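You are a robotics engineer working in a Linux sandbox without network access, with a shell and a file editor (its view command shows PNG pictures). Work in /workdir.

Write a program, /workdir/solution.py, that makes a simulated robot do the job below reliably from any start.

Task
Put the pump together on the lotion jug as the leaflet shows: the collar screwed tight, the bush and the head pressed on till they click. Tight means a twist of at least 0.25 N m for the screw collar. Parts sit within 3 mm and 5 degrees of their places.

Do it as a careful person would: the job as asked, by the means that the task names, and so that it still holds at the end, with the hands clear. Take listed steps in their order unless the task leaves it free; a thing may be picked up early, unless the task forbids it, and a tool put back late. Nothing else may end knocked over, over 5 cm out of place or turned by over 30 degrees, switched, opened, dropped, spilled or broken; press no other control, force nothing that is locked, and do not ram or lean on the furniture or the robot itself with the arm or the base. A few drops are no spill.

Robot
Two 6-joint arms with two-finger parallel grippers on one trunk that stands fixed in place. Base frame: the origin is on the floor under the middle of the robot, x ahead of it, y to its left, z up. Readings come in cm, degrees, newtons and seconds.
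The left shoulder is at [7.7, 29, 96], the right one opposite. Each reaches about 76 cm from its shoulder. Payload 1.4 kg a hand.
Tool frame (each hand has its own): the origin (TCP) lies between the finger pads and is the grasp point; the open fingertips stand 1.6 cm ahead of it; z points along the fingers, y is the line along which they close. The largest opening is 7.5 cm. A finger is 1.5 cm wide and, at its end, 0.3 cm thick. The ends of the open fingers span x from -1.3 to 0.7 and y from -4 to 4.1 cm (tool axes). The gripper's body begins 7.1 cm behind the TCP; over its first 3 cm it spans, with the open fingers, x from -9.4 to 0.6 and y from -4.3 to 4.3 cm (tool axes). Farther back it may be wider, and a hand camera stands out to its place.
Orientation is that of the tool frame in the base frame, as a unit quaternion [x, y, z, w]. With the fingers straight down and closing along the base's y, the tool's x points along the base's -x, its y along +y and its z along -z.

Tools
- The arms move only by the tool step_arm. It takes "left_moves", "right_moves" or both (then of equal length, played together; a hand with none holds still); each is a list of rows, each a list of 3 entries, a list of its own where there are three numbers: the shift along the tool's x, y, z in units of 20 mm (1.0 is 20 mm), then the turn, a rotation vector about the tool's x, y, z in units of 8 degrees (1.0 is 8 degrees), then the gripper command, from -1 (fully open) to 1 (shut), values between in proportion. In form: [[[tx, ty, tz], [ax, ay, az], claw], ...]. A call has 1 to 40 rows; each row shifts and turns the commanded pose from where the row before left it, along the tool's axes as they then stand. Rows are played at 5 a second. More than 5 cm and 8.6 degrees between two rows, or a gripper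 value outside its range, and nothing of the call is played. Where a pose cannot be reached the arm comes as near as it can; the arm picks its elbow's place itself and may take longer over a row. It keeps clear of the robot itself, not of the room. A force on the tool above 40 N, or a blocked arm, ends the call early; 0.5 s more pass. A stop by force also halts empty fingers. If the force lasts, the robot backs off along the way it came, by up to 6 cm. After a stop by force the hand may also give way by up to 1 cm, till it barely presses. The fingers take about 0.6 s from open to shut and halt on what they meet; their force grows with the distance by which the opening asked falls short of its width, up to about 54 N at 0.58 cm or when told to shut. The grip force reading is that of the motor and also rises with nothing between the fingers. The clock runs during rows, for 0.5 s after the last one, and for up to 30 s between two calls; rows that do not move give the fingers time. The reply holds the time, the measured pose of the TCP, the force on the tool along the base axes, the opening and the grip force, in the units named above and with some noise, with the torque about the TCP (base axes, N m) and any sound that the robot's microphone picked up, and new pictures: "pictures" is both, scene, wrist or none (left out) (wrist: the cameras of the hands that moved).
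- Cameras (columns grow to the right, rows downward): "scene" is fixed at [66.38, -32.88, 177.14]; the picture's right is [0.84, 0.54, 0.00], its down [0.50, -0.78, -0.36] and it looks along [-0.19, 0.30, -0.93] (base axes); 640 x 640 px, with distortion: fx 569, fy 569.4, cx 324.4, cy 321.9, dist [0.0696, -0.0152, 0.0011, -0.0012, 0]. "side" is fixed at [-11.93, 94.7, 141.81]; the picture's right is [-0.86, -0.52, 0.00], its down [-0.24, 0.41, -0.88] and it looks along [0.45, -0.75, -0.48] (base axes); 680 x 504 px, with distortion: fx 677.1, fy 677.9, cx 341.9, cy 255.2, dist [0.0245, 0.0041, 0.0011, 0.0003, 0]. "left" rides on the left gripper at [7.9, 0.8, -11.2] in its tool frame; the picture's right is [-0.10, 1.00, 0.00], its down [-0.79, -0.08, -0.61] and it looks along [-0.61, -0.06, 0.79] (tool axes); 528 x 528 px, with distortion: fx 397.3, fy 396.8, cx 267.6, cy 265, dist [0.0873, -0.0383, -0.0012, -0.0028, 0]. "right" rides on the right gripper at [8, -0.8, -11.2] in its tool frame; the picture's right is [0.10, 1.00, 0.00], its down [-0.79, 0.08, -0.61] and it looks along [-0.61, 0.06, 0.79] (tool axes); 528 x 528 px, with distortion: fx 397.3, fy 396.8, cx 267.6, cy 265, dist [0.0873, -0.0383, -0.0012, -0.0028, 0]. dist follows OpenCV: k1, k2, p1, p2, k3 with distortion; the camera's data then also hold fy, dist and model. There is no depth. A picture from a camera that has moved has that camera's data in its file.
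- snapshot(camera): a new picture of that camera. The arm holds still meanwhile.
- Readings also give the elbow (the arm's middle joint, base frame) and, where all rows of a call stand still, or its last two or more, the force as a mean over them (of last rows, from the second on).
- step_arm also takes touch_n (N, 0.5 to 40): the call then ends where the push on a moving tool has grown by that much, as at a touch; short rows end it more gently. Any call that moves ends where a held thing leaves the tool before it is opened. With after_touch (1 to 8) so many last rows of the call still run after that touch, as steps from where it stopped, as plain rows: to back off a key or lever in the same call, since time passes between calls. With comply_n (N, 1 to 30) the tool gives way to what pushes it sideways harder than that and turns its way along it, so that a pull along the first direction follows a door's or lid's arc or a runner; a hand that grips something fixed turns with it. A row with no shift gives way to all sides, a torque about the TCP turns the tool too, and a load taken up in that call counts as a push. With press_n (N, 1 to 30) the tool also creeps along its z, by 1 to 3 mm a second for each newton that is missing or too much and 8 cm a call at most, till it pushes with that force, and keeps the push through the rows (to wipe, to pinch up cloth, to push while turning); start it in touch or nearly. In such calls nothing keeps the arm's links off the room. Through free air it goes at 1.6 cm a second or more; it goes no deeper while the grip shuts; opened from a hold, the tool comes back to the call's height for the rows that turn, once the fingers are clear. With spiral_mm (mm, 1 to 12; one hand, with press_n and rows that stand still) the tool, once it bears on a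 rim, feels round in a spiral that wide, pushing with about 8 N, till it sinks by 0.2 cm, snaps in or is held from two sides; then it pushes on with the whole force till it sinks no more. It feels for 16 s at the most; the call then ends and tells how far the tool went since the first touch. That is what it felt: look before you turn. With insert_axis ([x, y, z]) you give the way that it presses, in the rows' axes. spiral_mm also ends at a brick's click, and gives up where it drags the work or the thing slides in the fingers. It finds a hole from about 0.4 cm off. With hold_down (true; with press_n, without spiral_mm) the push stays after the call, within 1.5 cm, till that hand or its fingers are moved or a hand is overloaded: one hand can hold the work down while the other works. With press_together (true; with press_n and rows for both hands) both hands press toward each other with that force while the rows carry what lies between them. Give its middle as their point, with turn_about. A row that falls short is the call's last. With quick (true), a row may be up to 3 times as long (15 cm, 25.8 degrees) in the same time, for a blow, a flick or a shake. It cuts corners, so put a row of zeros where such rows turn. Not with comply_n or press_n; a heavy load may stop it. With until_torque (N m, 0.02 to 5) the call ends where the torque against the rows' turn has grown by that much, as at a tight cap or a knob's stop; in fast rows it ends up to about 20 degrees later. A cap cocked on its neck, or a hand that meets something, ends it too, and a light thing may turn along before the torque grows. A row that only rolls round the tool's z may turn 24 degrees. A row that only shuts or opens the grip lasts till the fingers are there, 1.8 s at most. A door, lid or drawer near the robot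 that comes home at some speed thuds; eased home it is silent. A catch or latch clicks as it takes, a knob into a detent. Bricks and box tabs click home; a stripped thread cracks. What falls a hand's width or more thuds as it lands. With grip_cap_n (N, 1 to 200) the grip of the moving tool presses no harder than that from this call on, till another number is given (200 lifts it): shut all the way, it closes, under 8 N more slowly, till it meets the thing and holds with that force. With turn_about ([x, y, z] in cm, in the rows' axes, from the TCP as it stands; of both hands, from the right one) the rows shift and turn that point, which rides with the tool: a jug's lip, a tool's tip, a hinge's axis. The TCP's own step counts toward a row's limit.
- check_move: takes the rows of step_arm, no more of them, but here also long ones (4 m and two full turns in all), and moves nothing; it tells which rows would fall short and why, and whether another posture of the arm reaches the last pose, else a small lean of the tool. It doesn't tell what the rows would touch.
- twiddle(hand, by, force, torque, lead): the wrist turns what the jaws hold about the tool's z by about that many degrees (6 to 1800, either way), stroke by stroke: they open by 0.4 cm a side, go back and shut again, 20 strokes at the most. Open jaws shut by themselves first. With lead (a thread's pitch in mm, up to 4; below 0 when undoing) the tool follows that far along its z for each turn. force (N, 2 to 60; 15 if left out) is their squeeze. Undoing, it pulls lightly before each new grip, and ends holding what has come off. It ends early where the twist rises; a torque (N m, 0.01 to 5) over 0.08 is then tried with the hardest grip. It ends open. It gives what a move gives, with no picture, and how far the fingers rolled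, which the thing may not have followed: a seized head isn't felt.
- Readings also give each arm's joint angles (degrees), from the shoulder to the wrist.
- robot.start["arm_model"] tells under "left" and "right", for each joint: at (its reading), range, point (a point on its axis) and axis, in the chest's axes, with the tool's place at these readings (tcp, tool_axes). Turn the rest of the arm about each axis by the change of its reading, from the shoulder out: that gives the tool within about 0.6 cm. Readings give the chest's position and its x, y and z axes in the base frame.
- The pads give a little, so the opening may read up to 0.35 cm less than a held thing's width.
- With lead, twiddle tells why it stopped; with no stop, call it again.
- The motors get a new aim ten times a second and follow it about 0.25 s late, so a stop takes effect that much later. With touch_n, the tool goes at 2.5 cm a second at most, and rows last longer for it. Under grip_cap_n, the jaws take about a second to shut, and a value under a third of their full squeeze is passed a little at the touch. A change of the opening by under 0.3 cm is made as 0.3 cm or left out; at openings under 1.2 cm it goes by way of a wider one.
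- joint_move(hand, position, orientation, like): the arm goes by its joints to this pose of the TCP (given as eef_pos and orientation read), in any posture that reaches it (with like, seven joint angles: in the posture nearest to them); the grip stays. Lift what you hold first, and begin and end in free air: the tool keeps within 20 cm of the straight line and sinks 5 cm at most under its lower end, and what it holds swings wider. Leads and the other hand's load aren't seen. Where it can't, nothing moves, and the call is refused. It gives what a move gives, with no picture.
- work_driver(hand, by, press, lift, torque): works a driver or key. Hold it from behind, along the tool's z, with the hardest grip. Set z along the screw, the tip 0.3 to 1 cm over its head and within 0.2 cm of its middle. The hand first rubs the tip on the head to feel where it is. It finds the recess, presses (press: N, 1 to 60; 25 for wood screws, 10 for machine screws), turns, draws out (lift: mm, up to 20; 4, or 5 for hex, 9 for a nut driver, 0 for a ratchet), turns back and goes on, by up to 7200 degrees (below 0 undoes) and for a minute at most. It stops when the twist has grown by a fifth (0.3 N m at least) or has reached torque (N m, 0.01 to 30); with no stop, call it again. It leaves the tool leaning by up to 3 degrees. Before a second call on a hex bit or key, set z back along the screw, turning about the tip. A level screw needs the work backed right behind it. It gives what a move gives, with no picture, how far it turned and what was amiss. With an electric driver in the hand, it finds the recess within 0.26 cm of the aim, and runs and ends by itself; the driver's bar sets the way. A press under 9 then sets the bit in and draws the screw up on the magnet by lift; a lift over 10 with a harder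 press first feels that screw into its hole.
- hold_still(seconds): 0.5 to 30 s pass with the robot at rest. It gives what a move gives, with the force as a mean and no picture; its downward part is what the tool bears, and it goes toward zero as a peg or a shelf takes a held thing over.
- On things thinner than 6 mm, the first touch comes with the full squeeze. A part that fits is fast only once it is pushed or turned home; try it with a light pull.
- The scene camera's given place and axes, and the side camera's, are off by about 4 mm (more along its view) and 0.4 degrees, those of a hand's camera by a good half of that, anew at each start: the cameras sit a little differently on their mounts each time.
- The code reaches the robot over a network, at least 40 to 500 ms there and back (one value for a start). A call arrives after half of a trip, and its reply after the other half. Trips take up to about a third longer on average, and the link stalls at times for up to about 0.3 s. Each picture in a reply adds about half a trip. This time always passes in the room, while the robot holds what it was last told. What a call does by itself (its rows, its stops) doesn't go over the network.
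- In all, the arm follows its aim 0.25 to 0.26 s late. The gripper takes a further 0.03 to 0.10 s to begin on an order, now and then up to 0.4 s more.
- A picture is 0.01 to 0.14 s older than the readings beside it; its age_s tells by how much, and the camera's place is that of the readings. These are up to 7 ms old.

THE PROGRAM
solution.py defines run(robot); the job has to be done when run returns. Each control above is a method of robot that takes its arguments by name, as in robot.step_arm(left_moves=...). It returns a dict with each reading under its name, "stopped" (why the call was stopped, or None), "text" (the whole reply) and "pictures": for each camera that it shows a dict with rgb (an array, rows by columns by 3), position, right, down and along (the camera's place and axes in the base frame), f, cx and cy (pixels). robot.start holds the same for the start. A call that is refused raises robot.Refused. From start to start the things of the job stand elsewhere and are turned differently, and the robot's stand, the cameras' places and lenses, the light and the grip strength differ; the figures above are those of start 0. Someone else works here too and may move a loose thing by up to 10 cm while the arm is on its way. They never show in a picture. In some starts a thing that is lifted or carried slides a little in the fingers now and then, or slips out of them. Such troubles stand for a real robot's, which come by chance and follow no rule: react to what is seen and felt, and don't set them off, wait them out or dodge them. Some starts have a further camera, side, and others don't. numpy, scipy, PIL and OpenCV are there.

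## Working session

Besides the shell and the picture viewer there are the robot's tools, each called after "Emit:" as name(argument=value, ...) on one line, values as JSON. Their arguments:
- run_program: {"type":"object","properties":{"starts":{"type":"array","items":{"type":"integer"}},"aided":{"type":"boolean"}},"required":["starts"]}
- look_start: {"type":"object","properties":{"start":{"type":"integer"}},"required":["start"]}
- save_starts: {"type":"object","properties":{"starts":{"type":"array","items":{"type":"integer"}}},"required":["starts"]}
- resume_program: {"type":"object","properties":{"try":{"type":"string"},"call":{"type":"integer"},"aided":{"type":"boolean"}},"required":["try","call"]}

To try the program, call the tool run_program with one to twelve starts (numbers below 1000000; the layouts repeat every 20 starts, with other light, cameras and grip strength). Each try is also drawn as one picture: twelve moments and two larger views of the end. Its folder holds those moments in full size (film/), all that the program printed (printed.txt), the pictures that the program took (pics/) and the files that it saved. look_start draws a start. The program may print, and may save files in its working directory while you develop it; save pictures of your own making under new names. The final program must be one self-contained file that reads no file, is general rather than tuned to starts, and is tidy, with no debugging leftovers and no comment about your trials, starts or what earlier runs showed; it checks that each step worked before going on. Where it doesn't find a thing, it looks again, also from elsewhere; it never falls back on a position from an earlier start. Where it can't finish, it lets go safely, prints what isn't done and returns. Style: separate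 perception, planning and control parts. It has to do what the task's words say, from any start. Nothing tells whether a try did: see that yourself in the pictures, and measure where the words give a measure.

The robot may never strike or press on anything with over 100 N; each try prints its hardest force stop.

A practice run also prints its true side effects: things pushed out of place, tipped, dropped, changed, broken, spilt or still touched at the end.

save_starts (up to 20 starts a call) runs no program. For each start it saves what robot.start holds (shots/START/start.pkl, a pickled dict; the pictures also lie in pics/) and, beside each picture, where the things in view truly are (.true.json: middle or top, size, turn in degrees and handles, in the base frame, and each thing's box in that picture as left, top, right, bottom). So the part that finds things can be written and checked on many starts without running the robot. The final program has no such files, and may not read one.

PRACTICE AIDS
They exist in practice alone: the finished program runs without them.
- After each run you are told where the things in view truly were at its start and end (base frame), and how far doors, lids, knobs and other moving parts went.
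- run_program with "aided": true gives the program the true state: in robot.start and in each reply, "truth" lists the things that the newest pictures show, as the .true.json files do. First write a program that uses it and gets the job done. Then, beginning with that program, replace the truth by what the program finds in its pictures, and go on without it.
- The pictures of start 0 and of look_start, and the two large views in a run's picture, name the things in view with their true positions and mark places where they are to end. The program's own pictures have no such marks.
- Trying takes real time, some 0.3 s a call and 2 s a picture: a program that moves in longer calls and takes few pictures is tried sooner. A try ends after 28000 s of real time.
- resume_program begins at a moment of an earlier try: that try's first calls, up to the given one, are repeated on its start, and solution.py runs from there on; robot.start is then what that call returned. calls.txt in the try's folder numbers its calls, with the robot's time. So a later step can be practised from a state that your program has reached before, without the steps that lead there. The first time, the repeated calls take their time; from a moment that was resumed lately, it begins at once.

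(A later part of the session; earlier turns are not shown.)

```bash
cd /workdir; cat src/_head.py src/b_parts.py src/f_scene.py
```

```text
from contextlib import suppress
from dataclasses import dataclass
from functools import cache, cached_property
from itertools import product

import cv2
import numpy as np
from scipy.spatial import ConvexHull
from scipy.spatial.transform import Rotation
# ======================================================================================
# Geometry: the pump's parts, the things around them, and the hand
# ======================================================================================

TABLE = 74.0
BOARD_THICKNESS = 0.8
NECK_HEIGHT = 12.6


def tube(inner, outer, height, x=0.0, y=0.0):
    return Lathe([(inner, 0), (outer, 0), (outer, height), (inner, height)], frame([x, y, 0]))


def rounded_square(half, corner, z):
    t = np.linspace(0, np.pi / 2, 7)
    arc = half - corner + corner * np.column_stack([np.cos(t), np.sin(t)])
    return [(sx * x, sy * y, z) for x, y in arc for sx in (1, -1) for sy in (1, -1)]


def board(*fixtures):
    return Shape([box((-12.75, 12.75), (-12.75, 12.75), (-BOARD_THICKNESS, 0)), *fixtures], 0.2, 1.0)


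BOARDS = ("left board", "right board")
FURNITURE = {
    "holder": Shape([box((-7.48, 7.48), (-7.48, 7.48), (0, 3))], 0.2, 1.0),
    "left board": board(tube(0.53, 1.05, 3.4, 6, -6), tube(1.4, 1.88, 0.47, 6, 5), tube(0, 0.79, 1.1, -4, 8),
                        tube(0.39, 0.7, 0.6, -8, 1), box((-9.2, -4.8), (-8.56, -8.04), (0, 0.8)),
                        box((-9.2, -4.8), (-5.96, -5.44), (0, 0.8))),
    "right board": board(tube(0, 0.84, 1.1, 7, -5.5), tube(0.32, 0.64, 0.6, -8, -0.5)),
    "leaflet": Shape([Hull([(x, y, z) for x, z in ((-9.65, 0), (9.65, 0), (3.8, 26.5)) for y in (-21, 21)])], 0.4, 3.0),
    "jug": Shape([Lathe([(1.73, -2.5), (2.13, -2.5), (2.13, -2.29), (2.6, -2.29), (2.6, -1.93), (2.13, -1.93),
                         (2.13, 0), (1.73, 0)]),
                  Hull(rounded_square(5.18, 2.25, -11.5) + rounded_square(5.18, 2.25, -4.0)
                       + rounded_square(5.06, 2.25, -3.1) + rounded_square(2.8, 2.7, -2.4))], 0.12, 0.6),
}


# Ranges of tint: the logarithms of red over green, of blue over green, and of brightness.
PAINTS = {
    "red": ((0.3, 1.3), (-0.28, 0.05), (-1.6, 0.3)),
    "orange": ((0.2, 1.0), (-1.5, -0.3), (-1.8, 0.4)),
    "blue": ((-0.9, -0.08), (0.22, 1.1), (-1.5, 0.2)),
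    "teal": ((-1.3, -0.3), (-0.16, 0.12), (-2.0, 0.2)),
    "white": ((-0.03, 0.08), (-0.09, 0.04), (-0.5, 1.0)),
    "grey": ((-0.035, 0.06), (-0.06, 0.04), (-1.1, 0.25)),
    "steel": ((-0.045, 0.1), (-0.12, 0.03), (-1.2, 0.8)),
    "black": ((-0.05, 0.08), (-0.07, 0.05), (-3.0, -0.65)),
}
TABLE_COLOUR, BOARD_COLOUR = np.array([0.86, 1.0, 0.91]), np.array([0.61, 0.68, 0.73])
UPRIGHT, UPSIDE_DOWN, LYING = (0, 0, -1), (0, 0, 1), (1, 0, 0)
FLIP = spin(np.pi, (1, 0, 0))


@dataclass(frozen=True)
class Part:
    """A part in its own frame: z is up once it is fitted, and x is its front, if it has one."""
    shape: Shape
    paint: str
    rests: tuple                # the directions that can point down while it lies loose
    onto: str                   # the thing that centres it
    seat: float                 # height of its origin above the jug's rim, once fitted
    meets: float                # height above its seat at which it meets what is fitted already
    let_go: tuple               # heights above its seat at which the fingers may let go, the best first
    grips: tuple                # (height, width) where the pads may take it, the best first
    safe: float = None          # height above its seat from which it can only slide home, where it has to be lowered
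    form: str = "round"         # "round", "ball", or "keyed" where its front has to face the label
    reversible: bool = False    # either end may be up
    squeeze: float = 30.0       # N
    waits: float = 0.0          # height above its seat at which it rests until it is pressed or screwed home
    wall: float = 0.0           # where it is to be taken by its wall: how far that is from its axis
    play: float = 0.09          # how far off the axis it may come down
    aim: float = -0.03          # how far outward it is aimed: an arm that meets something gives way outward
    pressed_at: float = None    # where it is to be pressed home: the opening between the fingertips that press
    flange: tuple = ()          # (height, radius down to which the fingertips may reach, thickness)
    sunk: bool = False          # it is out of sight once fitted
    sway: float = 180.0         # how far round from its front or back the fingers are safe to come, in degrees


PARTS = {
    "gasket": Part(
        Shape([Lathe([(1.69, -0.15), (2.2, -0.15), (2.2, 0.15), (1.69, 0.15)])], 0.08, 0.2),
        paint="red", rests=(UPRIGHT,),
        onto="jug", seat=0.15, meets=0.0, let_go=(0.4, 0.55, 0.7), grips=((0.0, 0.6),), reversible=True, squeeze=12.0, wall=1.9, play=0.13),
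    "barrel": Part(
        Shape([Lathe([(0, -6.05), (0.39, -6.05), (0.5, -5.94), (0.5, -2.12), (1.6, -1.14), (1.6, 4.75), (2.2, 4.75),
                      (2.2, 5.05), (1.6, 5.05), (1.6, 6.05), (1.45, 6.05), (1.35, 5.95), (1.35, -0.9), (0, -2.0)])]),
        paint="white", rests=((1, 0, -0.1), UPRIGHT, UPSIDE_DOWN),
        onto="jug", seat=-4.45, meets=6.05, safe=5.6, let_go=(2.8, 3.4, 4.0, 4.6), grips=((3.2, 3.2), (2.2, 3.2), (0.5, 3.2), (-4.0, 1.0)),
        flange=(4.9, 1.77, 0.3), play=0.12, aim=-0.13),
    "steel ball": Part(
        Shape([sphere(0.7)], 0.06, 0.15),
        paint="steel", rests=(UPRIGHT,),
        onto="barrel", seat=-5.4, meets=7.0, let_go=(7.9, 8.2), grips=((0.0, 1.4),), form="ball", squeeze=12.0, sunk=True, play=0.2),
    "spring": Part(
        Shape([Coil(1.16, 4.34, 0.16, 9, 0.75)]),
        paint="steel", rests=(UPRIGHT, LYING),
        onto="barrel", seat=-3.2, meets=7.05, safe=6.3, let_go=(4.8, 5.3, 5.8), grips=((1.2, 2.5),), reversible=True, squeeze=12.0, sunk=True, play=0.11),
    "piston": Part(
        Shape([Lathe([(0, -3.5), (1.1, -3.5), (1.3, -3.3), (1.3, -2.37), (1.19, -2.25), (0.9, -2.25), (0.9, 3.5),
                      (0.65, 3.5), (0.65, 1.5), (0, 1.5)])]),
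        paint="grey", rests=(UPRIGHT, (1, 0, 0.07), UPSIDE_DOWN),
        onto="barrel", seat=2.5, meets=2.6, safe=1.8, let_go=(0.2, 0.7), grips=((1.6, 1.8), (0.4, 1.8))),
    "bush": Part(
        Shape([Lathe([(0.95, -0.9), (1.22, -0.9), (1.3, -0.82), (1.3, -0.07), (1.59, -0.07), (1.59, 0.82),
                      (1.51, 0.9), (0.95, 0.9)])], 0.08, 0.2),
        paint="teal", rests=(UPRIGHT, UPSIDE_DOWN, (1, 0, -0.39), LYING),
        onto="piston", seat=1.67, meets=5.3, safe=4.3, let_go=(0.7, 1.2, 2.0), grips=((0.42, 3.2),), waits=0.17, pressed_at=2.15),
    "collar": Part(
        Shape([Lathe([(2.3, -1.15), (2.7, -1.15), (2.7, 1.03), (2.58, 1.15), (1.65, 1.15), (1.65, 0.9), (2.3, 0.9)])]),
        paint="black", rests=(UPRIGHT, UPSIDE_DOWN, LYING),
        onto="barrel", seat=-0.25, meets=2.0, safe=1.5, let_go=(1.0,), grips=((0.1, 5.4),), waits=0.95, play=0.11),
    "blue ball": Part(
        Shape([sphere(0.6)], 0.06, 0.15),
        paint="blue", rests=(UPRIGHT,),
        onto="piston", seat=5.2, meets=0.8, let_go=(1.4, 1.55, 1.7), grips=((0.0, 1.2),), form="ball", squeeze=12.0, play=0.13),
    "clip": Part(
        Shape([Lathe([(0.955, -0.98), (1.28, -0.98), (1.28, 0.98), (0.955, 0.98)], slot=0.8),
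               box((-2.37, -1.1), (-0.125, 0.125), (-0.98, 0.98))], 0.08, 0.2),
        paint="orange", rests=(UPRIGHT, (-0.49, 0.87, 0), (-0.49, -0.87, 0), (1, 0, 0)),
        onto="piston", seat=3.55, meets=3.45, safe=2.5, let_go=(0.15, 0.6), grips=((0.2, 2.56),), form="keyed", sway=30.0, aim=0.03),
    "head": Part(
        Shape([Lathe([(0.93, -1.4), (1.25, -1.4), (1.25, 0.3), (1.88, 0.3), (1.88, 1.19), (1.2, 1.37), (0, 1.45),
                      (0, 0.1), (0.93, 0.1)]),
               rod(0.42, (1.5, 0, 0.81), (4.56, 0, 0.68)), rod(0.42, (4.46, 0, 0.78), (5.2, 0, -0.29))]),
        paint="black", rests=(UPRIGHT, (0.07, 0, 1), (0.23, 0.91, -0.35), (0.23, -0.91, -0.35)),
        onto="piston", seat=6.12, meets=1.3, safe=1.1, let_go=(0.0,), grips=((0.75, 3.76), (-0.65, 2.5)), form="keyed", waits=0.6, pressed_at=0.0),
}
PISTON_FOOT = (0, 0, -2.9)      # the point about which the piston can lean, until the bush is on
SHAPES = {**FURNITURE, **{name: part.shape for name, part in PARTS.items()}}
PAINTED = {"leaflet": "white", **{name: part.paint for name, part in PARTS.items()}}


def finger(side, length):
    """One finger in the tool's frame, with its pad in the plane y = 0."""
    tip = [*product((0.67, -0.41), (0, 0.27), [length]), (-1.55, 0.01, 0.3)]
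    middle = [(0.67, 0.03, -1), (0.57, 0.77, -1), (-2.5, 0.03, -1), (-1.9, 0.6, -1)]
    root = [(0.67, 0.33, -6.1), (0.7, 2.32, -5.1), (0.7, 2.32, -6.1), (-6.8, 0.33, -6.1), (-4.5, 2.2, -6.1)]
    return Shape([Hull(np.array(points) * [1, side, 1]) for points in (tip + middle, middle + root)], 0.1, 0.35)


SIDES = (1, -1)
WIDEST, FINGERTIP = 7.5, 1.6
FINGERS = [finger(side, FINGERTIP - 0.14) for side in SIDES]      # as they show: the very tips are rounded off
PALM = Shape([box((-9.5, 0.75), (-5.6, 5.6), (-10.0, -6.6)), box((-9.5, -3.5), (-5.6, 5.6), (-6.7, -4.8)),
              rod(3.6, (-4.4, 0, -10), (-4.4, 0, -23))], 1.0, 1.5)
CAMERA_BODY = Shape([box((-1.6, 1.6), (-1.6, 1.6), (-3.4, -0.1))], 1.0, 1.0)
LIMB = Shape([rod(4.2, (0, 0, -2), (0, 0, 28))], 2.0, 3.0)
# ======================================================================================
# Perception 3: the scene, kept up to date from readings and pictures
# ======================================================================================

FARTHEST = 48.0     # how far away a hand's camera can still make out a part


def lens(hand):
    return hand + " camera"


def tilt(pose):
    return angle_between(pose[:3, 2], UP)


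def table_grid(xs, ys, spacing, height=0.0):
    return np.stack(np.meshgrid(np.arange(*xs, spacing), np.arange(*ys, spacing), TABLE + height, indexing="ij"), -1)[:, :, 0]


def shiny(name):
    return PAINTED.get(name) == "steel"


def doubts(name, shift, turn_degrees, rolled=False):
    """A covariance in a thing's own axes, without the turns that do not show. The spring's roll does show."""
    form = PARTS[name].form if name in PARTS else "keyed"
    degrees = np.broadcast_to(turn_degrees, 3) * ([form != "ball"] * 2 + [form == "keyed" or name == "spring"])
    return spread(shift, [*degrees[:2], 100 if rolled and name == "spring" else degrees[2]])


def shown(name, covariance):
    mask = np.sign(doubts(name, 1, 1))
    return mask @ covariance @ mask


def level_doubts(name, pose, shift, turn_degrees):
    """Like doubts, for a thing that slides and turns on a level surface."""
    covariance = restated(spread((shift, shift, 0.02), (0.2, 0.2, turn_degrees)), inv(pose))
    return shown(name, covariance) + doubts(name, 0, 0, rolled=True)


class Scene:
    """Where everything is, as far as it has been seen."""

    def __init__(self, start):
        self.belief, self.openings, self.mounts, self.whites = Belief(), {}, {}, {}
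        self.registered, self.lost, self.mishaps = set(), {}, []
        self.sounds, self.latched = [], set()
        self.fixed_cameras = [source for source in ("scene", "side") if source in start["pictures"]]
        chest = frame(start["chest position"], Rotation.from_matrix(np.array(start["chest axes"]).T).as_matrix())
        for hand in HANDS:
            reading = tool_pose(start, hand)
            self.belief.add_arm(hand, ArmErrors(Chain(start["arm_model"][hand], chest), reading))
            self.mounts[hand] = inv(reading) @ Picture(start["pictures"][hand]).told_pose
            self.belief.put(lens(hand), self.mounts[hand], spread(0.22, 0.25), hand)
            self.openings[hand] = start[hand + "_grip_width"]
        for source in self.fixed_cameras:
            self.belief.put(lens(source), Picture(start["pictures"][source]).told_pose, spread((0.5, 0.5, 0.9), 0.5))
        self.arms = self.belief.arms

    def note(self, reply):
        for hand in HANDS:
            before = self.arms[hand].q
            self.arms[hand].read(tool_pose(reply, hand))
            self.belief.arm_moved(hand, np.maximum(np.abs(self.arms[hand].q - before) - 0.08 * DEG, 0))
            self.openings[hand] = reply[hand + "_grip_width"]
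        for sound in filter(None, (reply.get("heard") or "").split(", ")):
            self.sounds.append(sound)
            if sound == "snap":
                self.latched.add("head" if self.off_axis("head") < 4 else "bush")
            elif sound == "pop":        # the bush has the weaker catch
                self.latched.discard("bush")

    def lose(self, name):
        self.lost[name] = self.pose(name)
        self.belief.forget(name)

    def last_pose(self, name):
        return self.pose(name) if self.knows(name) else self.lost.get(name)

    def off_axis(self, name):
        """How far from the jug's axis a part is, or was last seen."""
        pose = self.last_pose(name)
        return np.inf if pose is None else size((pose - self.pose("jug"))[:2, 3])

    def jolt(self):
        """Allows for the jug and the parts on it having been touched."""
        self.belief.loosen("jug", spread((0.05, 0.05, 0), (0, 0, 0.6)))
        for name in self.assembly()[1:]:
            self.belief.loosen(name, doubts(name, 0.04, 0.6))

    def pose(self, name):
        return self.belief.pose(name)

    def knows(self, name):
        return name in self.belief.poses

    def things(self, without=()):
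        return [name for name in SHAPES if self.knows(name) and name not in without]

    def held_by(self, hand):
        return next((name for name in PARTS if self.belief.parents.get(name) == hand), None)

    def assembly(self):
        return ["jug"] + [name for name in PARTS if self.belief.parents.get(name) == "jug"]

    def is_loose(self, name):
        return name in PARTS and self.knows(name) and self.belief.parents[name] is None

    def slack(self, name):
        """How far a thing may have shifted unnoticed, as a covariance in its own axes."""
        parent = self.belief.parents[name]
        if parent in HANDS:
            held, spins = self.belief.poses[name], doubts(name, 0, (0, 0, 5), rolled=True)
            lever = carry(np.zeros(3), held[:3, 3])
            between_pads = lever @ spread((0.4, 0.05, 0.4), (1.2, 7, 1.2)) @ lever.T
            return shown(name, restated(between_pads, inv(held))) + spins
        if name == "piston" == self.assembly()[-1]:
            lever = carry(PISTON_FOOT, np.zeros(3))
            return lever @ doubts(name, 0.04, 6) @ lever.T
        if parent is None and name != "holder":
            return level_doubts(name, self.pose(name), *((0.4, 7) if name in PARTS else (0.15 if name == "jug" else 0.4, 1.5)))
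        return None

    def hand_solids(self, hand, tool=None, opening=None):
        """Fingers, palm and camera, as they are or as they would be."""
        tool, opening = (self.pose(hand), self.openings[hand]) if tool is None else (tool, opening)
        fingers = [(shape, tool @ frame([0, side * opening / 2, 0])) for shape, side in zip(FINGERS, SIDES)]
        return fingers + [(PALM, tool), (CAMERA_BODY, tool @ self.mounts[hand])]

    def arm_solids(self, hand):
        joints = self.arms[hand].chain.links(self.arms[hand].q)[1]
        limbs = [(LIMB, frame(a, rot_between(UP, b - a))) for a, b in zip(joints[1:3], joints[2:4])]
        return self.hand_solids(hand) + limbs

    def solids(self, without=()):
        return [(SHAPES[name], self.pose(name)) for name in self.things(without)]

    def lies_level(self, name, pose):
        """Whether a part at this pose is clear of all edges and things that could prop it up."""
        points = apply(pose, SHAPES[name].corners)
        points = (points[:, None] + 0.4 * np.array([(1, 0, 0), (-1, 0, 0), (0, 1, 0), (0, -1, 0)])).reshape(-1, 3)
        floors = self.support(points)
        points[:, 2] = floors + 0.3
        return np.ptp(floors) == 0 and all(shape.distance(apply(inv(place), points)).min() > 0.1
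                                           for shape, place in self.solids([name]))

    def front_edge(self):
        """The x before which no table is to be expected."""
        return min(self.pose(name)[0, 3] for name in BOARDS) - 17.0

    def support(self, points, fixtures=False):
        """The height of the table or board under each point, or of the board's fixtures too."""
        heights = np.full(np.shape(points)[:-1], TABLE)
        for name in filter(self.knows, BOARDS):
            local = apply(inv(self.pose(name)), points) * [1, 1, 0]
            for solid in SHAPES[name].solids[:None if fixtures else 1]:
                over = solid.distance(local + [0, 0, solid.centre[2]]) < 0
                heights[over] = TABLE + BOARD_THICKNESS + solid.centre[2] * 2 * (solid.centre[2] > 0)
        return heights


class View:
    """A picture together with the scene that it shows."""

    def __init__(self, scene, source, data):
        self.scene, self.belief, self.source, self.camera = scene, scene.belief, source, lens(source)
        self.picture, self.supports = Picture(data), {}
        if source in HANDS:
            scene.arms[source].read(self.picture.told_pose @ inv(scene.mounts[source]))

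    @property
    def pose(self):
        return self.belief.pose(self.camera)

    def hider(self, without=()):
        """A test for which points (in the camera's frame) lie behind something else."""
        solids = self.scene.solids(without)
        for hand in HANDS:
            solids += self.scene.hand_solids(hand)[:2] if hand == self.source else self.scene.arm_solids(hand)
        camera = self.pose
        solids = [(shape, inv(pose) @ camera) for shape, pose in solids]

        def hidden(points):
            behind = (points[:, 1] > 0.27 * points[:, 2]) & (self.source in HANDS)
            for shape, back in solids:
                if not behind.all():
                    behind[~behind] = shape.blocks(apply(back, points[~behind]), back[:3, 3])
            return behind
        return hidden

    def sees(self, points, without=()):
        """The pixels of points in the base frame, and which of them are in plain view."""
        points = apply(inv(self.pose), points)
        pixels = self.picture.project(points)
        seen = (points[..., 2] > 3) & self.picture.holds(pixels)
        if seen.any():
            seen[seen] = ~self.hider(without)(points[seen])
        return pixels, seen

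    @cached_property
    def tints(self):
        """The picture's colours against white, which is told from the table and the boards."""
        soft = cv2.GaussianBlur(self.picture.rgb.astype(np.float32), (0, 0), 1.0)
        ground = table_grid((32, 80), (-50, 50), 2.0).reshape(-1, 3)
        ground[:, 2] = self.scene.support(ground)
        pixels, seen = self.sees(ground)
        if seen.sum() > 60 or self.source not in self.scene.whites:
            colours = np.where(ground[seen, 2:] > TABLE, BOARD_COLOUR, TABLE_COLOUR)
            whites = sample(soft, pixels[seen]) / colours if seen.any() else soft.reshape(-1, 3) + 1
            self.scene.whites[self.source] = np.median(whites / whites[:, 1:2], 0) * np.percentile(whites[:, 1], 65)
        red, green, blue = cv2.split(np.log(soft / self.scene.whites[self.source].astype(np.float32) + 0.06))
        return np.dstack([red - green, blue - green, (red + green + blue) / 3])

    def likeness(self, name, pixels):
        """How well the colours at these pixels suit a thing, from 0 to 1."""
        tints = sample(self.tints, pixels)
        low, high = np.array(PAINTS[PAINTED[name]]).T
        softness = np.array([0.022, 0.022, 0.12]) * (1 + np.maximum(-0.7 - tints[..., 2:], 0) * [2.5, 2.5, 0])
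        return np.exp(-0.5 * np.sum(((tints - np.clip(tints, low, high)) / softness) ** 2, -1))

    def colour_shares(self, name, pose):
        """How much of what is seen inside a thing's outline, and just around it, has that thing's colour."""
        hidden, shares = self.hider([name]), []
        for points in silhouette(SHAPES[name], pose):
            pixels = self.picture.project(points)
            pixels = pixels[self.picture.holds(pixels) & ~hidden(points)]
            shares.append(float(self.likeness(name, pixels).mean()) if len(pixels) > 4 else 0.5)
        return shares

    def relief(self, name):
        return self.picture.wires if name == "spring" else self.picture.edges

    def fit(self, name, guess=None, covariance=None):
        if guess is None:
            guess, covariance = self.belief.between(self.camera, name)[0], self.belief.doubt(self.camera, name)
        return Fitter(self.picture, self.relief(name), SHAPES[name], guess, covariance, self.hider([name])).best()

    def take_in(self, name, fit):
        distance, pixel = np.linalg.norm(fit.pose[:3, 3]), fit.pose[2, 3] / self.picture.focal[0]
        size = min(SHAPES[name].radius, 0.25 * distance)
        nuisance = spread(0.005 + 0.08 * abs(pixel), 0.2 * abs(pixel) / size / DEG)
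        nuisance[:3, :3] += np.outer(fit.pose[:3, 3], fit.pose[:3, 3]) * (0.2 * pixel / size) ** 2
        self.belief.absorb(self.camera, name, fit, nuisance + (0 if self.source in HANDS else spread((0.35, 0.35, 2), 0.6)))

    def bears_out(self, name, fit):
        """Whether a fit is a true sight of the thing."""
        held = self.belief.parents.get(name) in HANDS
        beyond_doubt = name not in PARTS or fit.support > (0.55 if held else 0.68) and fit.count > 100
        return (fit.support > (0.4 if shiny(name) else 0.47) and fit.surprise < 24 and fit.count >= 14
                and (beyond_doubt or self.colour_shares(name, fit.pose)[0] > 0.25))

    def measure(self, name):
        """Refines a known thing's pose. Gives True if it is there, False if not, None if one cannot tell."""
        guess, doubt = self.belief.between(self.camera, name)[0], self.belief.doubt(self.camera, name)
        if name in PARTS and (size(guess[:3, 3]) > FARTHEST or PARTS[name].sunk and name in self.scene.assembly()):
            return None
        fit, slack = self.fit(name, guess, doubt), self.scene.slack(name)
        if fit.count < 14 or fit.share_seen < 0.2:
            return None
        seen = self.bears_out(name, fit)
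        onlooker = name == self.scene.held_by(other(self.source))
        if slack is not None and not onlooker and (not seen or fit.support < 0.6):
            again = self.fit(name, guess, doubt + restated(slack, guess))
            if again.support > max(0.55, fit.support + 0.12) and self.bears_out(name, again):
                self.belief.loosen(name, slack)
                fit, seen = again, True
        self.supports[name] = fit.support * seen
        if seen:
            self.take_in(name, fit)
            return True
        gone = fit.count > 60 and fit.support < 0.35 if name in FURNITURE else self.colour_shares(name, guess)[0] < 0.2
        return False if gone and fit.share_seen > 0.5 else None

    def study(self, names):
        return {name: self.measure(name) for name in names if self.scene.knows(name)}

    def register(self):
        """Finds where the camera is while its arm's errors are unknown: most of the furniture has to agree."""
        before = self.belief.saved()
        fits = {name: self.fit(name) for name in FURNITURE}
        for first in sorted(fits, key=lambda name: -fits[name].support * min(fits[name].count, 200)):
            seen = list(self.study(dict.fromkeys([first, *FURNITURE])).values())
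            if seen.count(True) >= 2 + 2 * seen.count(False):
                return True
            self.belief.restore(before)
        return False

    def calibrate(self):
        """Finds from the empty fingers how the hand's camera sits on its mount."""
        half = self.scene.openings[self.source] / 2
        fingers = Shape([Hull(solid.corners() + [0, side * half, 0])
                         for shape, side in zip(FINGERS, SIDES) for solid in shape.solids], 0.1, 3.0)
        fingers.creased[:] = False
        guess, covariance = self.belief.between(self.camera, self.source)[0], self.belief.doubt(self.camera, self.source)
        fit = Fitter(self.picture, self.picture.edges, fingers, guess, covariance,
                     lambda points: points[:, 1] > 0.25 * points[:, 2]).best()
        if fit.support > 0.4:
            self.belief.absorb(self.camera, self.source, fit, spread(0.015, 0.08))
        return fit.support > 0.4
```

```bash
cd /workdir; cat src/p_control.py src/s_looking.py
```

```text
# ======================================================================================
# Control: moving an arm and working its gripper
# ======================================================================================

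PARKS = ((28, 45, 100), (12, 58, 104))      # places for the left hand; the right hand's are opposite
FIRMEST = 54.0                              # N of grip


class Setback(Exception):
    """A move or a check has failed, and the step has to be taken up afresh."""


class Impasse(Exception):
    """The job cannot go on."""


class Arm:
    """One arm. Its rows lead each joint by as much as friction holds that joint back."""

    DEAD_BAND = np.array([0.16, 0.25, 0.22, 0.45, 0.42, 0.56]) * DEG
    STIFFNESS = np.array([270, 270, 310, 12.7, 12.7, 9.0])      # N m per radian

    def __init__(self, robot, scene, hand):
        self.robot, self.scene, self.hand, self.model = robot, scene, hand, scene.arms[hand]
        self.aim, self.claw, self.gripped = self.model.q, -1.0, 0.0

    @property
    def tool(self):
        return self.scene.pose(self.hand)

    @property
    def opening(self):
        return self.scene.openings[self.hand]

    def still(self, count):
        return [[[0.0] * 3, [0.0] * 3, self.claw]] * count

    def play(self, rows, blocked=False, **options):
        for first in range(0, len(rows), 40):
            try:
                reply = self.robot.step_arm(**{self.hand + "_moves": rows[first:first + 40]}, pictures="none", **options)
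            except self.robot.Refused as refusal:
                raise Setback(f"a move was refused: {refusal}") from refusal
            self.scene.note(reply)
            if "hand out of reach" in reply["text"] and not blocked:
                self.aim = self.model.q
                raise Setback("the arm has fallen short of a pose")
            if reply["stopped"]:
                break
        if reply["stopped"]:
            self.aim = self.model.q
        return reply

    def rows_to(self, aim):
        """Rows that take the aim of the joints straight to a new one."""
        chain, rows = self.model.chain, []
        whole = gap(chain.pose(self.aim), chain.pose(aim))
        for following in np.linspace(self.aim, aim, int(max(size(whole[:3]) / 3.5, size(whole[3:]) / (7 * DEG))) + 2)[1:]:
            change, self.aim = inv(chain.pose(self.aim)) @ chain.pose(following), following
            rows.append([(change[:3, 3] / 2).tolist(), (rot_vector(change) / (8 * DEG)).tolist(), self.claw])
        return rows

    def rows(self, waypoints):
        """Rows that take the joints through the waypoints."""
        chain, q, rows = self.model.chain, self.model.q, []
        lead = self.aim - q
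        for waypoint in waypoints:
            step = np.abs(chain.jacobian(q) * (waypoint - q))
            whole = gap(chain.pose(q), chain.pose(waypoint))
            count = max(np.linalg.norm(whole[:3]) / 2.5, np.linalg.norm(whole[3:]) / (5 * DEG), step[3:].max() / (4 * DEG))
            for following in np.linspace(q, waypoint, int(count) + 2)[1:]:
                pull = np.minimum(1, np.abs(following - q) / (0.25 * self.DEAD_BAND))
                lead = lead + pull * (np.sign(following - q) * self.DEAD_BAND - lead)
                rows += self.rows_to(following + lead)
                q = following
        return rows

    def waypoints(self, poses):
        q, room = self.model.solve(np.array([self.tool, *poses]))
        if room[1:].min() < min(room[0], 0) - 2 * DEG:
            raise Setback("a pose is out of reach")
        return q[1:] - q[0] + self.model.q

    def line(self, goal, pace):
        """Poses along a straight line to the goal, a pace apart."""
        step = gap(self.tool, goal)
        count = int(max(np.linalg.norm(step[:3]), 15 * np.linalg.norm(step[3:])) / pace) + 1
        return [nudge(self.tool, step * (k + 1) / count) for k in range(count)]

    def trace(self, poses, **options):
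        """Moves through the poses, where meeting something is to be expected."""
        return self.play(self.rows(self.waypoints(poses)) + self.still(2), **options)

    def follow(self, waypoints):
        reply = self.play(self.rows(waypoints) + self.still(2))
        if reply["stopped"]:
            raise Setback(reply["stopped"])
        miss = waypoints[-1] - self.model.q
        self.aim = self.model.q + np.clip(self.aim - self.model.q - 0.3 * miss, -1.4 * self.DEAD_BAND, 1.4 * self.DEAD_BAND)

    def glide(self, goal, pace=0.5):
        self.follow(self.waypoints(self.line(goal, pace)))

    def back_off(self, distance=APPROACH):
        """Draws the hand back along its fingers, as far as the arm can."""
        poses = np.array([self.tool, *self.line(backed(self.tool, distance), 0.5)])
        room = self.model.solve(poses)[1]
        poses = poses[np.cumsum(room < min(room[0], 0) - DEG) == 0]
        self.follow(self.waypoints(poses))

    def lower(self, goal):
        """Goes slowly down toward the goal. Tells whether a touch has stopped it."""
        return bool(self.trace(self.line(goal, 0.2), touch_n=10)["stopped"])

    def withdraw(self):
        """Backs off until the empty fingers, open or shut, are clear of everything."""
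        room = Room(self.scene, self.hand)
        for _ in range(0 if self.scene.held_by(self.hand) else 3):
            if min(room.clearance(self.tool, width) for width in (0, self.opening)) < 1.5:
                self.back_off(3.0)

    def press_till_click(self, name, point, travel, most):
        """Goes down by the travel and presses on a point, harder each time up to a force, and then takes the push off.

        Each joint is aimed as far past its place as the push bends it, so that the push is straight down.
        """
        reply = self.trace(self.line(lifted(self.tool, -travel), 0.2))
        home, (_, points, axes) = self.aim, self.model.chain.links(self.model.q)
        give = np.sum(np.cross(point - points, -UP) * axes, 1) / 100 / self.STIFFNESS
        for force in range(6, most, 4):
            if name in self.scene.latched or reply["stopped"] or reply[self.hand + "_force"][2] > most:
                break
            reply = self.play(self.rows_to(home + force * give) + self.still(2))
        self.play(self.rows_to(home) + self.still(2))

    def twist(self, poses):
        """Strives for the poses from where the tool is. Gives the torque about the upright that resists."""
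        torque = self.trace(poses, blocked=True)[self.hand + "_ft_torque"][2]
        log("twist", torque)  #dev
        return torque

    def relax(self):
        """Stops striving for a pose that the arm is kept from."""
        self.play(self.rows_to(self.model.q) + self.still(2), blocked=True)

    def travel(self, goal):
        """Goes to these joint angles by a free route."""
        if np.abs(goal - self.model.q).max() > 1.5 * DEG:
            self.withdraw()
            self.follow(plan_route(self.scene, self.hand, goal))

    def go_to(self, tool, opening=None):
        q, room = self.model.solve(tool)
        if room < -2 * DEG:
            raise Setback("a pose is out of reach")
        if opening is not None:
            self.withdraw()
            self.open(opening)
        self.travel(q)

    def open(self, opening=WIDEST):
        self.claw = float(np.clip(1 - 2 * opening / WIDEST, -1, 1))
        self.play(self.still(3))

    def shut(self, squeeze):
        self.claw = 1.0
        self.play(self.still(6), grip_cap_n=squeeze)
        self.gripped = self.opening

    def grips(self, width):
        return max(width - 0.5, 0.4 * width) < self.opening < width + 0.3

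    def holding(self):
        return self.opening > max(self.gripped - 0.6, 0.45 * self.gripped)


class Cell:
    """The robot with its arms and cameras, and the scene as it knows it."""

    def __init__(self, robot):
        self.robot, self.scene = robot, Scene(robot.start)
        self.arms = {hand: Arm(robot, self.scene, hand) for hand in HANDS}

    def look(self, source):
        return View(self.scene, source, self.robot.snapshot(camera=source)["pictures"][source])

    def park(self, hand, spot=PARKS[0]):
        arm = self.arms[hand]
        spot = np.multiply(spot, [1, SIDES[HANDS.index(hand)], 1])
        if size(arm.tool[:3, 3] - spot) > 3:
            arm.go_to(frame(spot) @ pointing(0.45 * heading(spot - arm.model.chain.base), 10 * DEG))
# ======================================================================================
# The job 1: looking
# ======================================================================================

def observe(cell, hand):
    """Brings the scene up to date from a hand's camera. Gives the view, and what it found to be there or gone."""
    scene, view = cell.scene, cell.look(hand)
    if hand not in scene.registered and not view.register():
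        raise Setback(f"the {hand} camera does not make out the workplace")
    scene.registered.add(hand)
    seen = view.study(scene.things())
    furniture = [seen[name] for name in FURNITURE]
    if False in furniture:
        jug = scene.pose("jug")
        find_workplace(cell.look("scene"))
        if size(gap(jug, scene.pose("jug"))[:3]) > 1.0:
            raise Setback("the jug has been moved")
        if furniture.count(False) > max(1, furniture.count(True)):
            scene.belief.distrust(hand)
            scene.registered.remove(hand)
            raise Setback(f"the {hand} camera has lost its bearings")
    for name, there in seen.items():
        if there is False and scene.is_loose(name) and find_part(view, name):
            seen[name] = True
    return view, seen


def look_at(cell, hand, point, distance, lean=10, swing=0):
    """Takes a hand's camera to where it sees the point, and enters the missing parts that it shows."""
    cell.park(other(hand))
    goal = plan_view(cell.scene, hand, point, distance, lean, swing)
    if goal is None:
        return None
    cell.arms[hand].travel(goal)
    view = observe(cell, hand)[0]
    for name in PARTS:
        if not cell.scene.knows(name):
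            find_part(view, name)
    return view


def overviews(cell):
    """Views of the whole table: from the fixed cameras with the arms here or there, then from the hands."""
    for spot in PARKS:
        for hand in HANDS:
            cell.park(hand, spot)
        for source in cell.scene.fixed_cameras:
            yield cell.look(source)
    for hand, side in zip(HANDS, SIDES):
        cell.arms[hand].go_to(frame([34, 16 * side, 112]) @ pointing(-20 * side * DEG, 0))
        yield cell.look(hand)
        cell.park(hand)


def survey(cell):
    """Finds the furniture, ties both hands' cameras to it, and looks over the boards."""
    scene = cell.scene
    for hand in HANDS:
        for spot in PARKS:
            cell.park(hand, spot)
            if cell.look(hand).calibrate():
                break
    if not any(find_workplace(view) for view in overviews(cell)):
        raise Setback("the jug, its holder, the leaflet and the boards were not all found")
    for hand, name in zip(HANDS, BOARDS):
        jug, middle = apply(scene.pose("jug"), [0, 0, -2]), scene.pose(name)[:3, 3]
        for point, distance, lean in ((jug, 26, 15), (middle + [8, 0, 0], 30, 10), (middle - [7, 0, 0], 30, 0)):
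            with suppress(Setback):
                look_at(cell, hand, point, distance, lean)
    for name in PARTS:
        if not scene.knows(name):
            search_table(cell, name)


def places_to_search(cell, name):
    """Where a part was last seen, where the fixed cameras show its colour, and then all the table."""
    scene = cell.scene
    if name in scene.lost:
        yield np.r_[scene.lost[name][:2, 3], TABLE + 1]
    for hand in HANDS:
        cell.park(hand)
    for source in scene.fixed_cameras:
        yield from likely_spots(cell.look(source), name)[:4]
    grid = table_grid((scene.front_edge() + 8, 82), (-56, 57), 16, 1.0).reshape(-1, 3)
    yield from sorted(grid, key=lambda point: (point[1] < 0, point[0], point[1]))


def nearer_hand(scene, point):
    return HANDS[int(point[1] < scene.pose("jug")[1, 3] * 0.5)]


def search_table(cell, name, swing=0):
    for point in places_to_search(cell, name):
        with suppress(Setback):
            look_at(cell, nearer_hand(cell.scene, point), point, 27, swing=swing)
        if cell.scene.knows(name):
            return True
    return False


def search(cell, name):
    """Finds a part whose place is not known: on the jug if it was last seen there, else on the table."""
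    scene, neck, off_axis = cell.scene, cell.scene.pose("jug")[:3, 3], cell.scene.off_axis(name)
    for hand in HANDS if off_axis < 3 else ():
        view = look_at(cell, hand, neck + 2 * UP, 18, 20)
        if view and see_on_jug(scene, [view], name, clear_height(scene, name)):
            return
    for swing in (0, 50, -50):
        if search_table(cell, name, swing):
            return
        if PARTS[name].sunk and off_axis < 1.2:
            return enter_seated(scene, name)
    raise Impasse(f"the {name} is nowhere to be seen")


def see_on_jug(scene, views, name, highest, yaws=range(0, 360, 20)):
    """Looks for a part on the jug's axis, up to a height over its seat. One that has sunk out of sight is not found."""
    part, seat = PARTS[name], seat_pose(scene, name)
    if part.form == "ball":
        if not part.sunk and any(shows_at(view, name, mouth(scene, name)) for view in views):
            enter_seated(scene, name)
        return scene.knows(name)
    seats = [seat @ spin(yaw * DEG) for yaw in yaws] if part.form == "keyed" else [seat]
    heights = {0.0, *np.arange(part.waits, highest + 0.5, 0.5)}
    if find_on_jug(views, name, [lifted(pose, height) for pose in seats for height in heights]) and part.sunk:
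        if apply(scene.pose(name), part.shape.corners)[:, 2].max() < mouth(scene, name)[2] + 1.0:
            enter_seated(scene, name)
    return scene.knows(name)


def enter_seated(scene, name):
    scene.belief.put(name, inv(scene.pose("jug")) @ seat_pose(scene, name), doubts(name, 0.1, 2, rolled=True), "jug")


def take_stations(cell, hand, tools, point, opening=None):
    """Brings a hand to the first of the poses, and the other to where it sees the point, clear of all of them."""
    scene, arm = cell.scene, cell.arms[hand]
    cell.park(other(hand))
    arm.go_to(tools[0], opening)
    busy = np.vstack([bulk(scene, hand, q, arm.opening + 1) for q in arm.model.solve(np.array(tools))[0]])
    goal = plan_view(scene, other(hand), point, 17, other_bulk=busy)
    if goal is not None:
        cell.arms[other(hand)].travel(goal)
```

```bash
cd /workdir; grep -n -i "snap\|pop\|SETBACK\|pressed\|rests" runs/034_start279/log.txt | tail -50; echo; grep -n -i "snap\|pop\|SETBACK\|pressed\|rests" runs/038_start279/log.txt | tail -30; ls runs | tail -20
```

```text
364:[570] pressed ['pop', 'snap'] -0.04
365:[570] SETBACK head the head has not clicked
374:[599] pressed ['pop', 'snap'] -0.05
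375:[599] SETBACK head the head has not clicked
384:[628] pressed ['pop', 'snap'] -0.03
385:[628] SETBACK head the head has not clicked
394:[656] pressed ['pop', 'snap'] -0.04
395:[656] SETBACK head the head has not clicked
404:[685] pressed ['pop', 'snap'] -0.05
405:[685] SETBACK head the head has not clicked
414:[715] pressed ['pop', 'snap'] -0.06
415:[715] SETBACK head the head has not clicked
424:[745] pressed ['pop', 'snap'] -0.05
425:[745] SETBACK head the head has not clicked
434:[775] pressed ['pop', 'snap'] -0.05
435:[775] SETBACK head the head has not clicked
444:[805] pressed ['pop', 'snap'] -0.06
445:[805] SETBACK head the head has not clicked
454:[834] pressed ['pop', 'snap'] -0.05
455:[834] SETBACK head the head has not clicked
464:[863] pressed ['pop', 'snap'] -0.04
465:[863] SETBACK head the head has not clicked
474:[891] pressed ['pop', 'snap'] -0.07
475:[891] SETBACK head the head has not clicked
484:[921] pressed ['pop', 'snap'] -0.06
485:[921] SETBACK head the head has not clicked
494:[950] pressed ['pop', 'snap'] -0.05
495:[950] SETBACK head the head has not clicked
504:[979] pressed ['pop', 'snap'] -0.07
505:[979] SETBACK head the head has not clicked
514:[1008] pressed ['pop', 'snap'] -0.06
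515:[1008] SETBACK head the head has not clicked
524:[1037] pressed ['pop', 'snap'] -0.07
525:[1037] SETBACK head the head has not clicked
534:[1066] pressed ['pop', 'snap'] -0.05
535:[1066] SETBACK head the head has not clicked
544:[1095] pressed ['pop', 'snap'] -0.06
545:[1095] SETBACK head the head has not clicked
554:[1124] pressed ['pop', 'snap'] -0.05
555:[1124] SETBACK head the head has not clicked
564:[1153] pressed ['pop', 'snap'] -0.06
565:[1153] SETBACK head the head has not clicked
574:[1182] pressed ['pop', 'snap'] -0.05
575:[1182] SETBACK head the head has not clicked
584:[1211] pressed ['pop', 'snap'] -0.05
585:[1211] SETBACK head the head has not clicked
594:[1239] pressed ['pop', 'snap'] -0.06
595:[1239] SETBACK head the head has not clicked
604:[1267] pressed ['pop', 'snap'] -0.06
605:[1267] SETBACK head the head has not clicked

11:[470] SOUND snap
20:[482] SETBACK head the head cannot be made out
031_start258
031_start259
032_start241
033_start258
034_start260
034_start261
034_start265
034_start266
034_start267
034_start268
034_start269
034_start271
034_start272
034_start275
034_start278
034_start279
035_start275
036_start261
037_start272
038_start279
```

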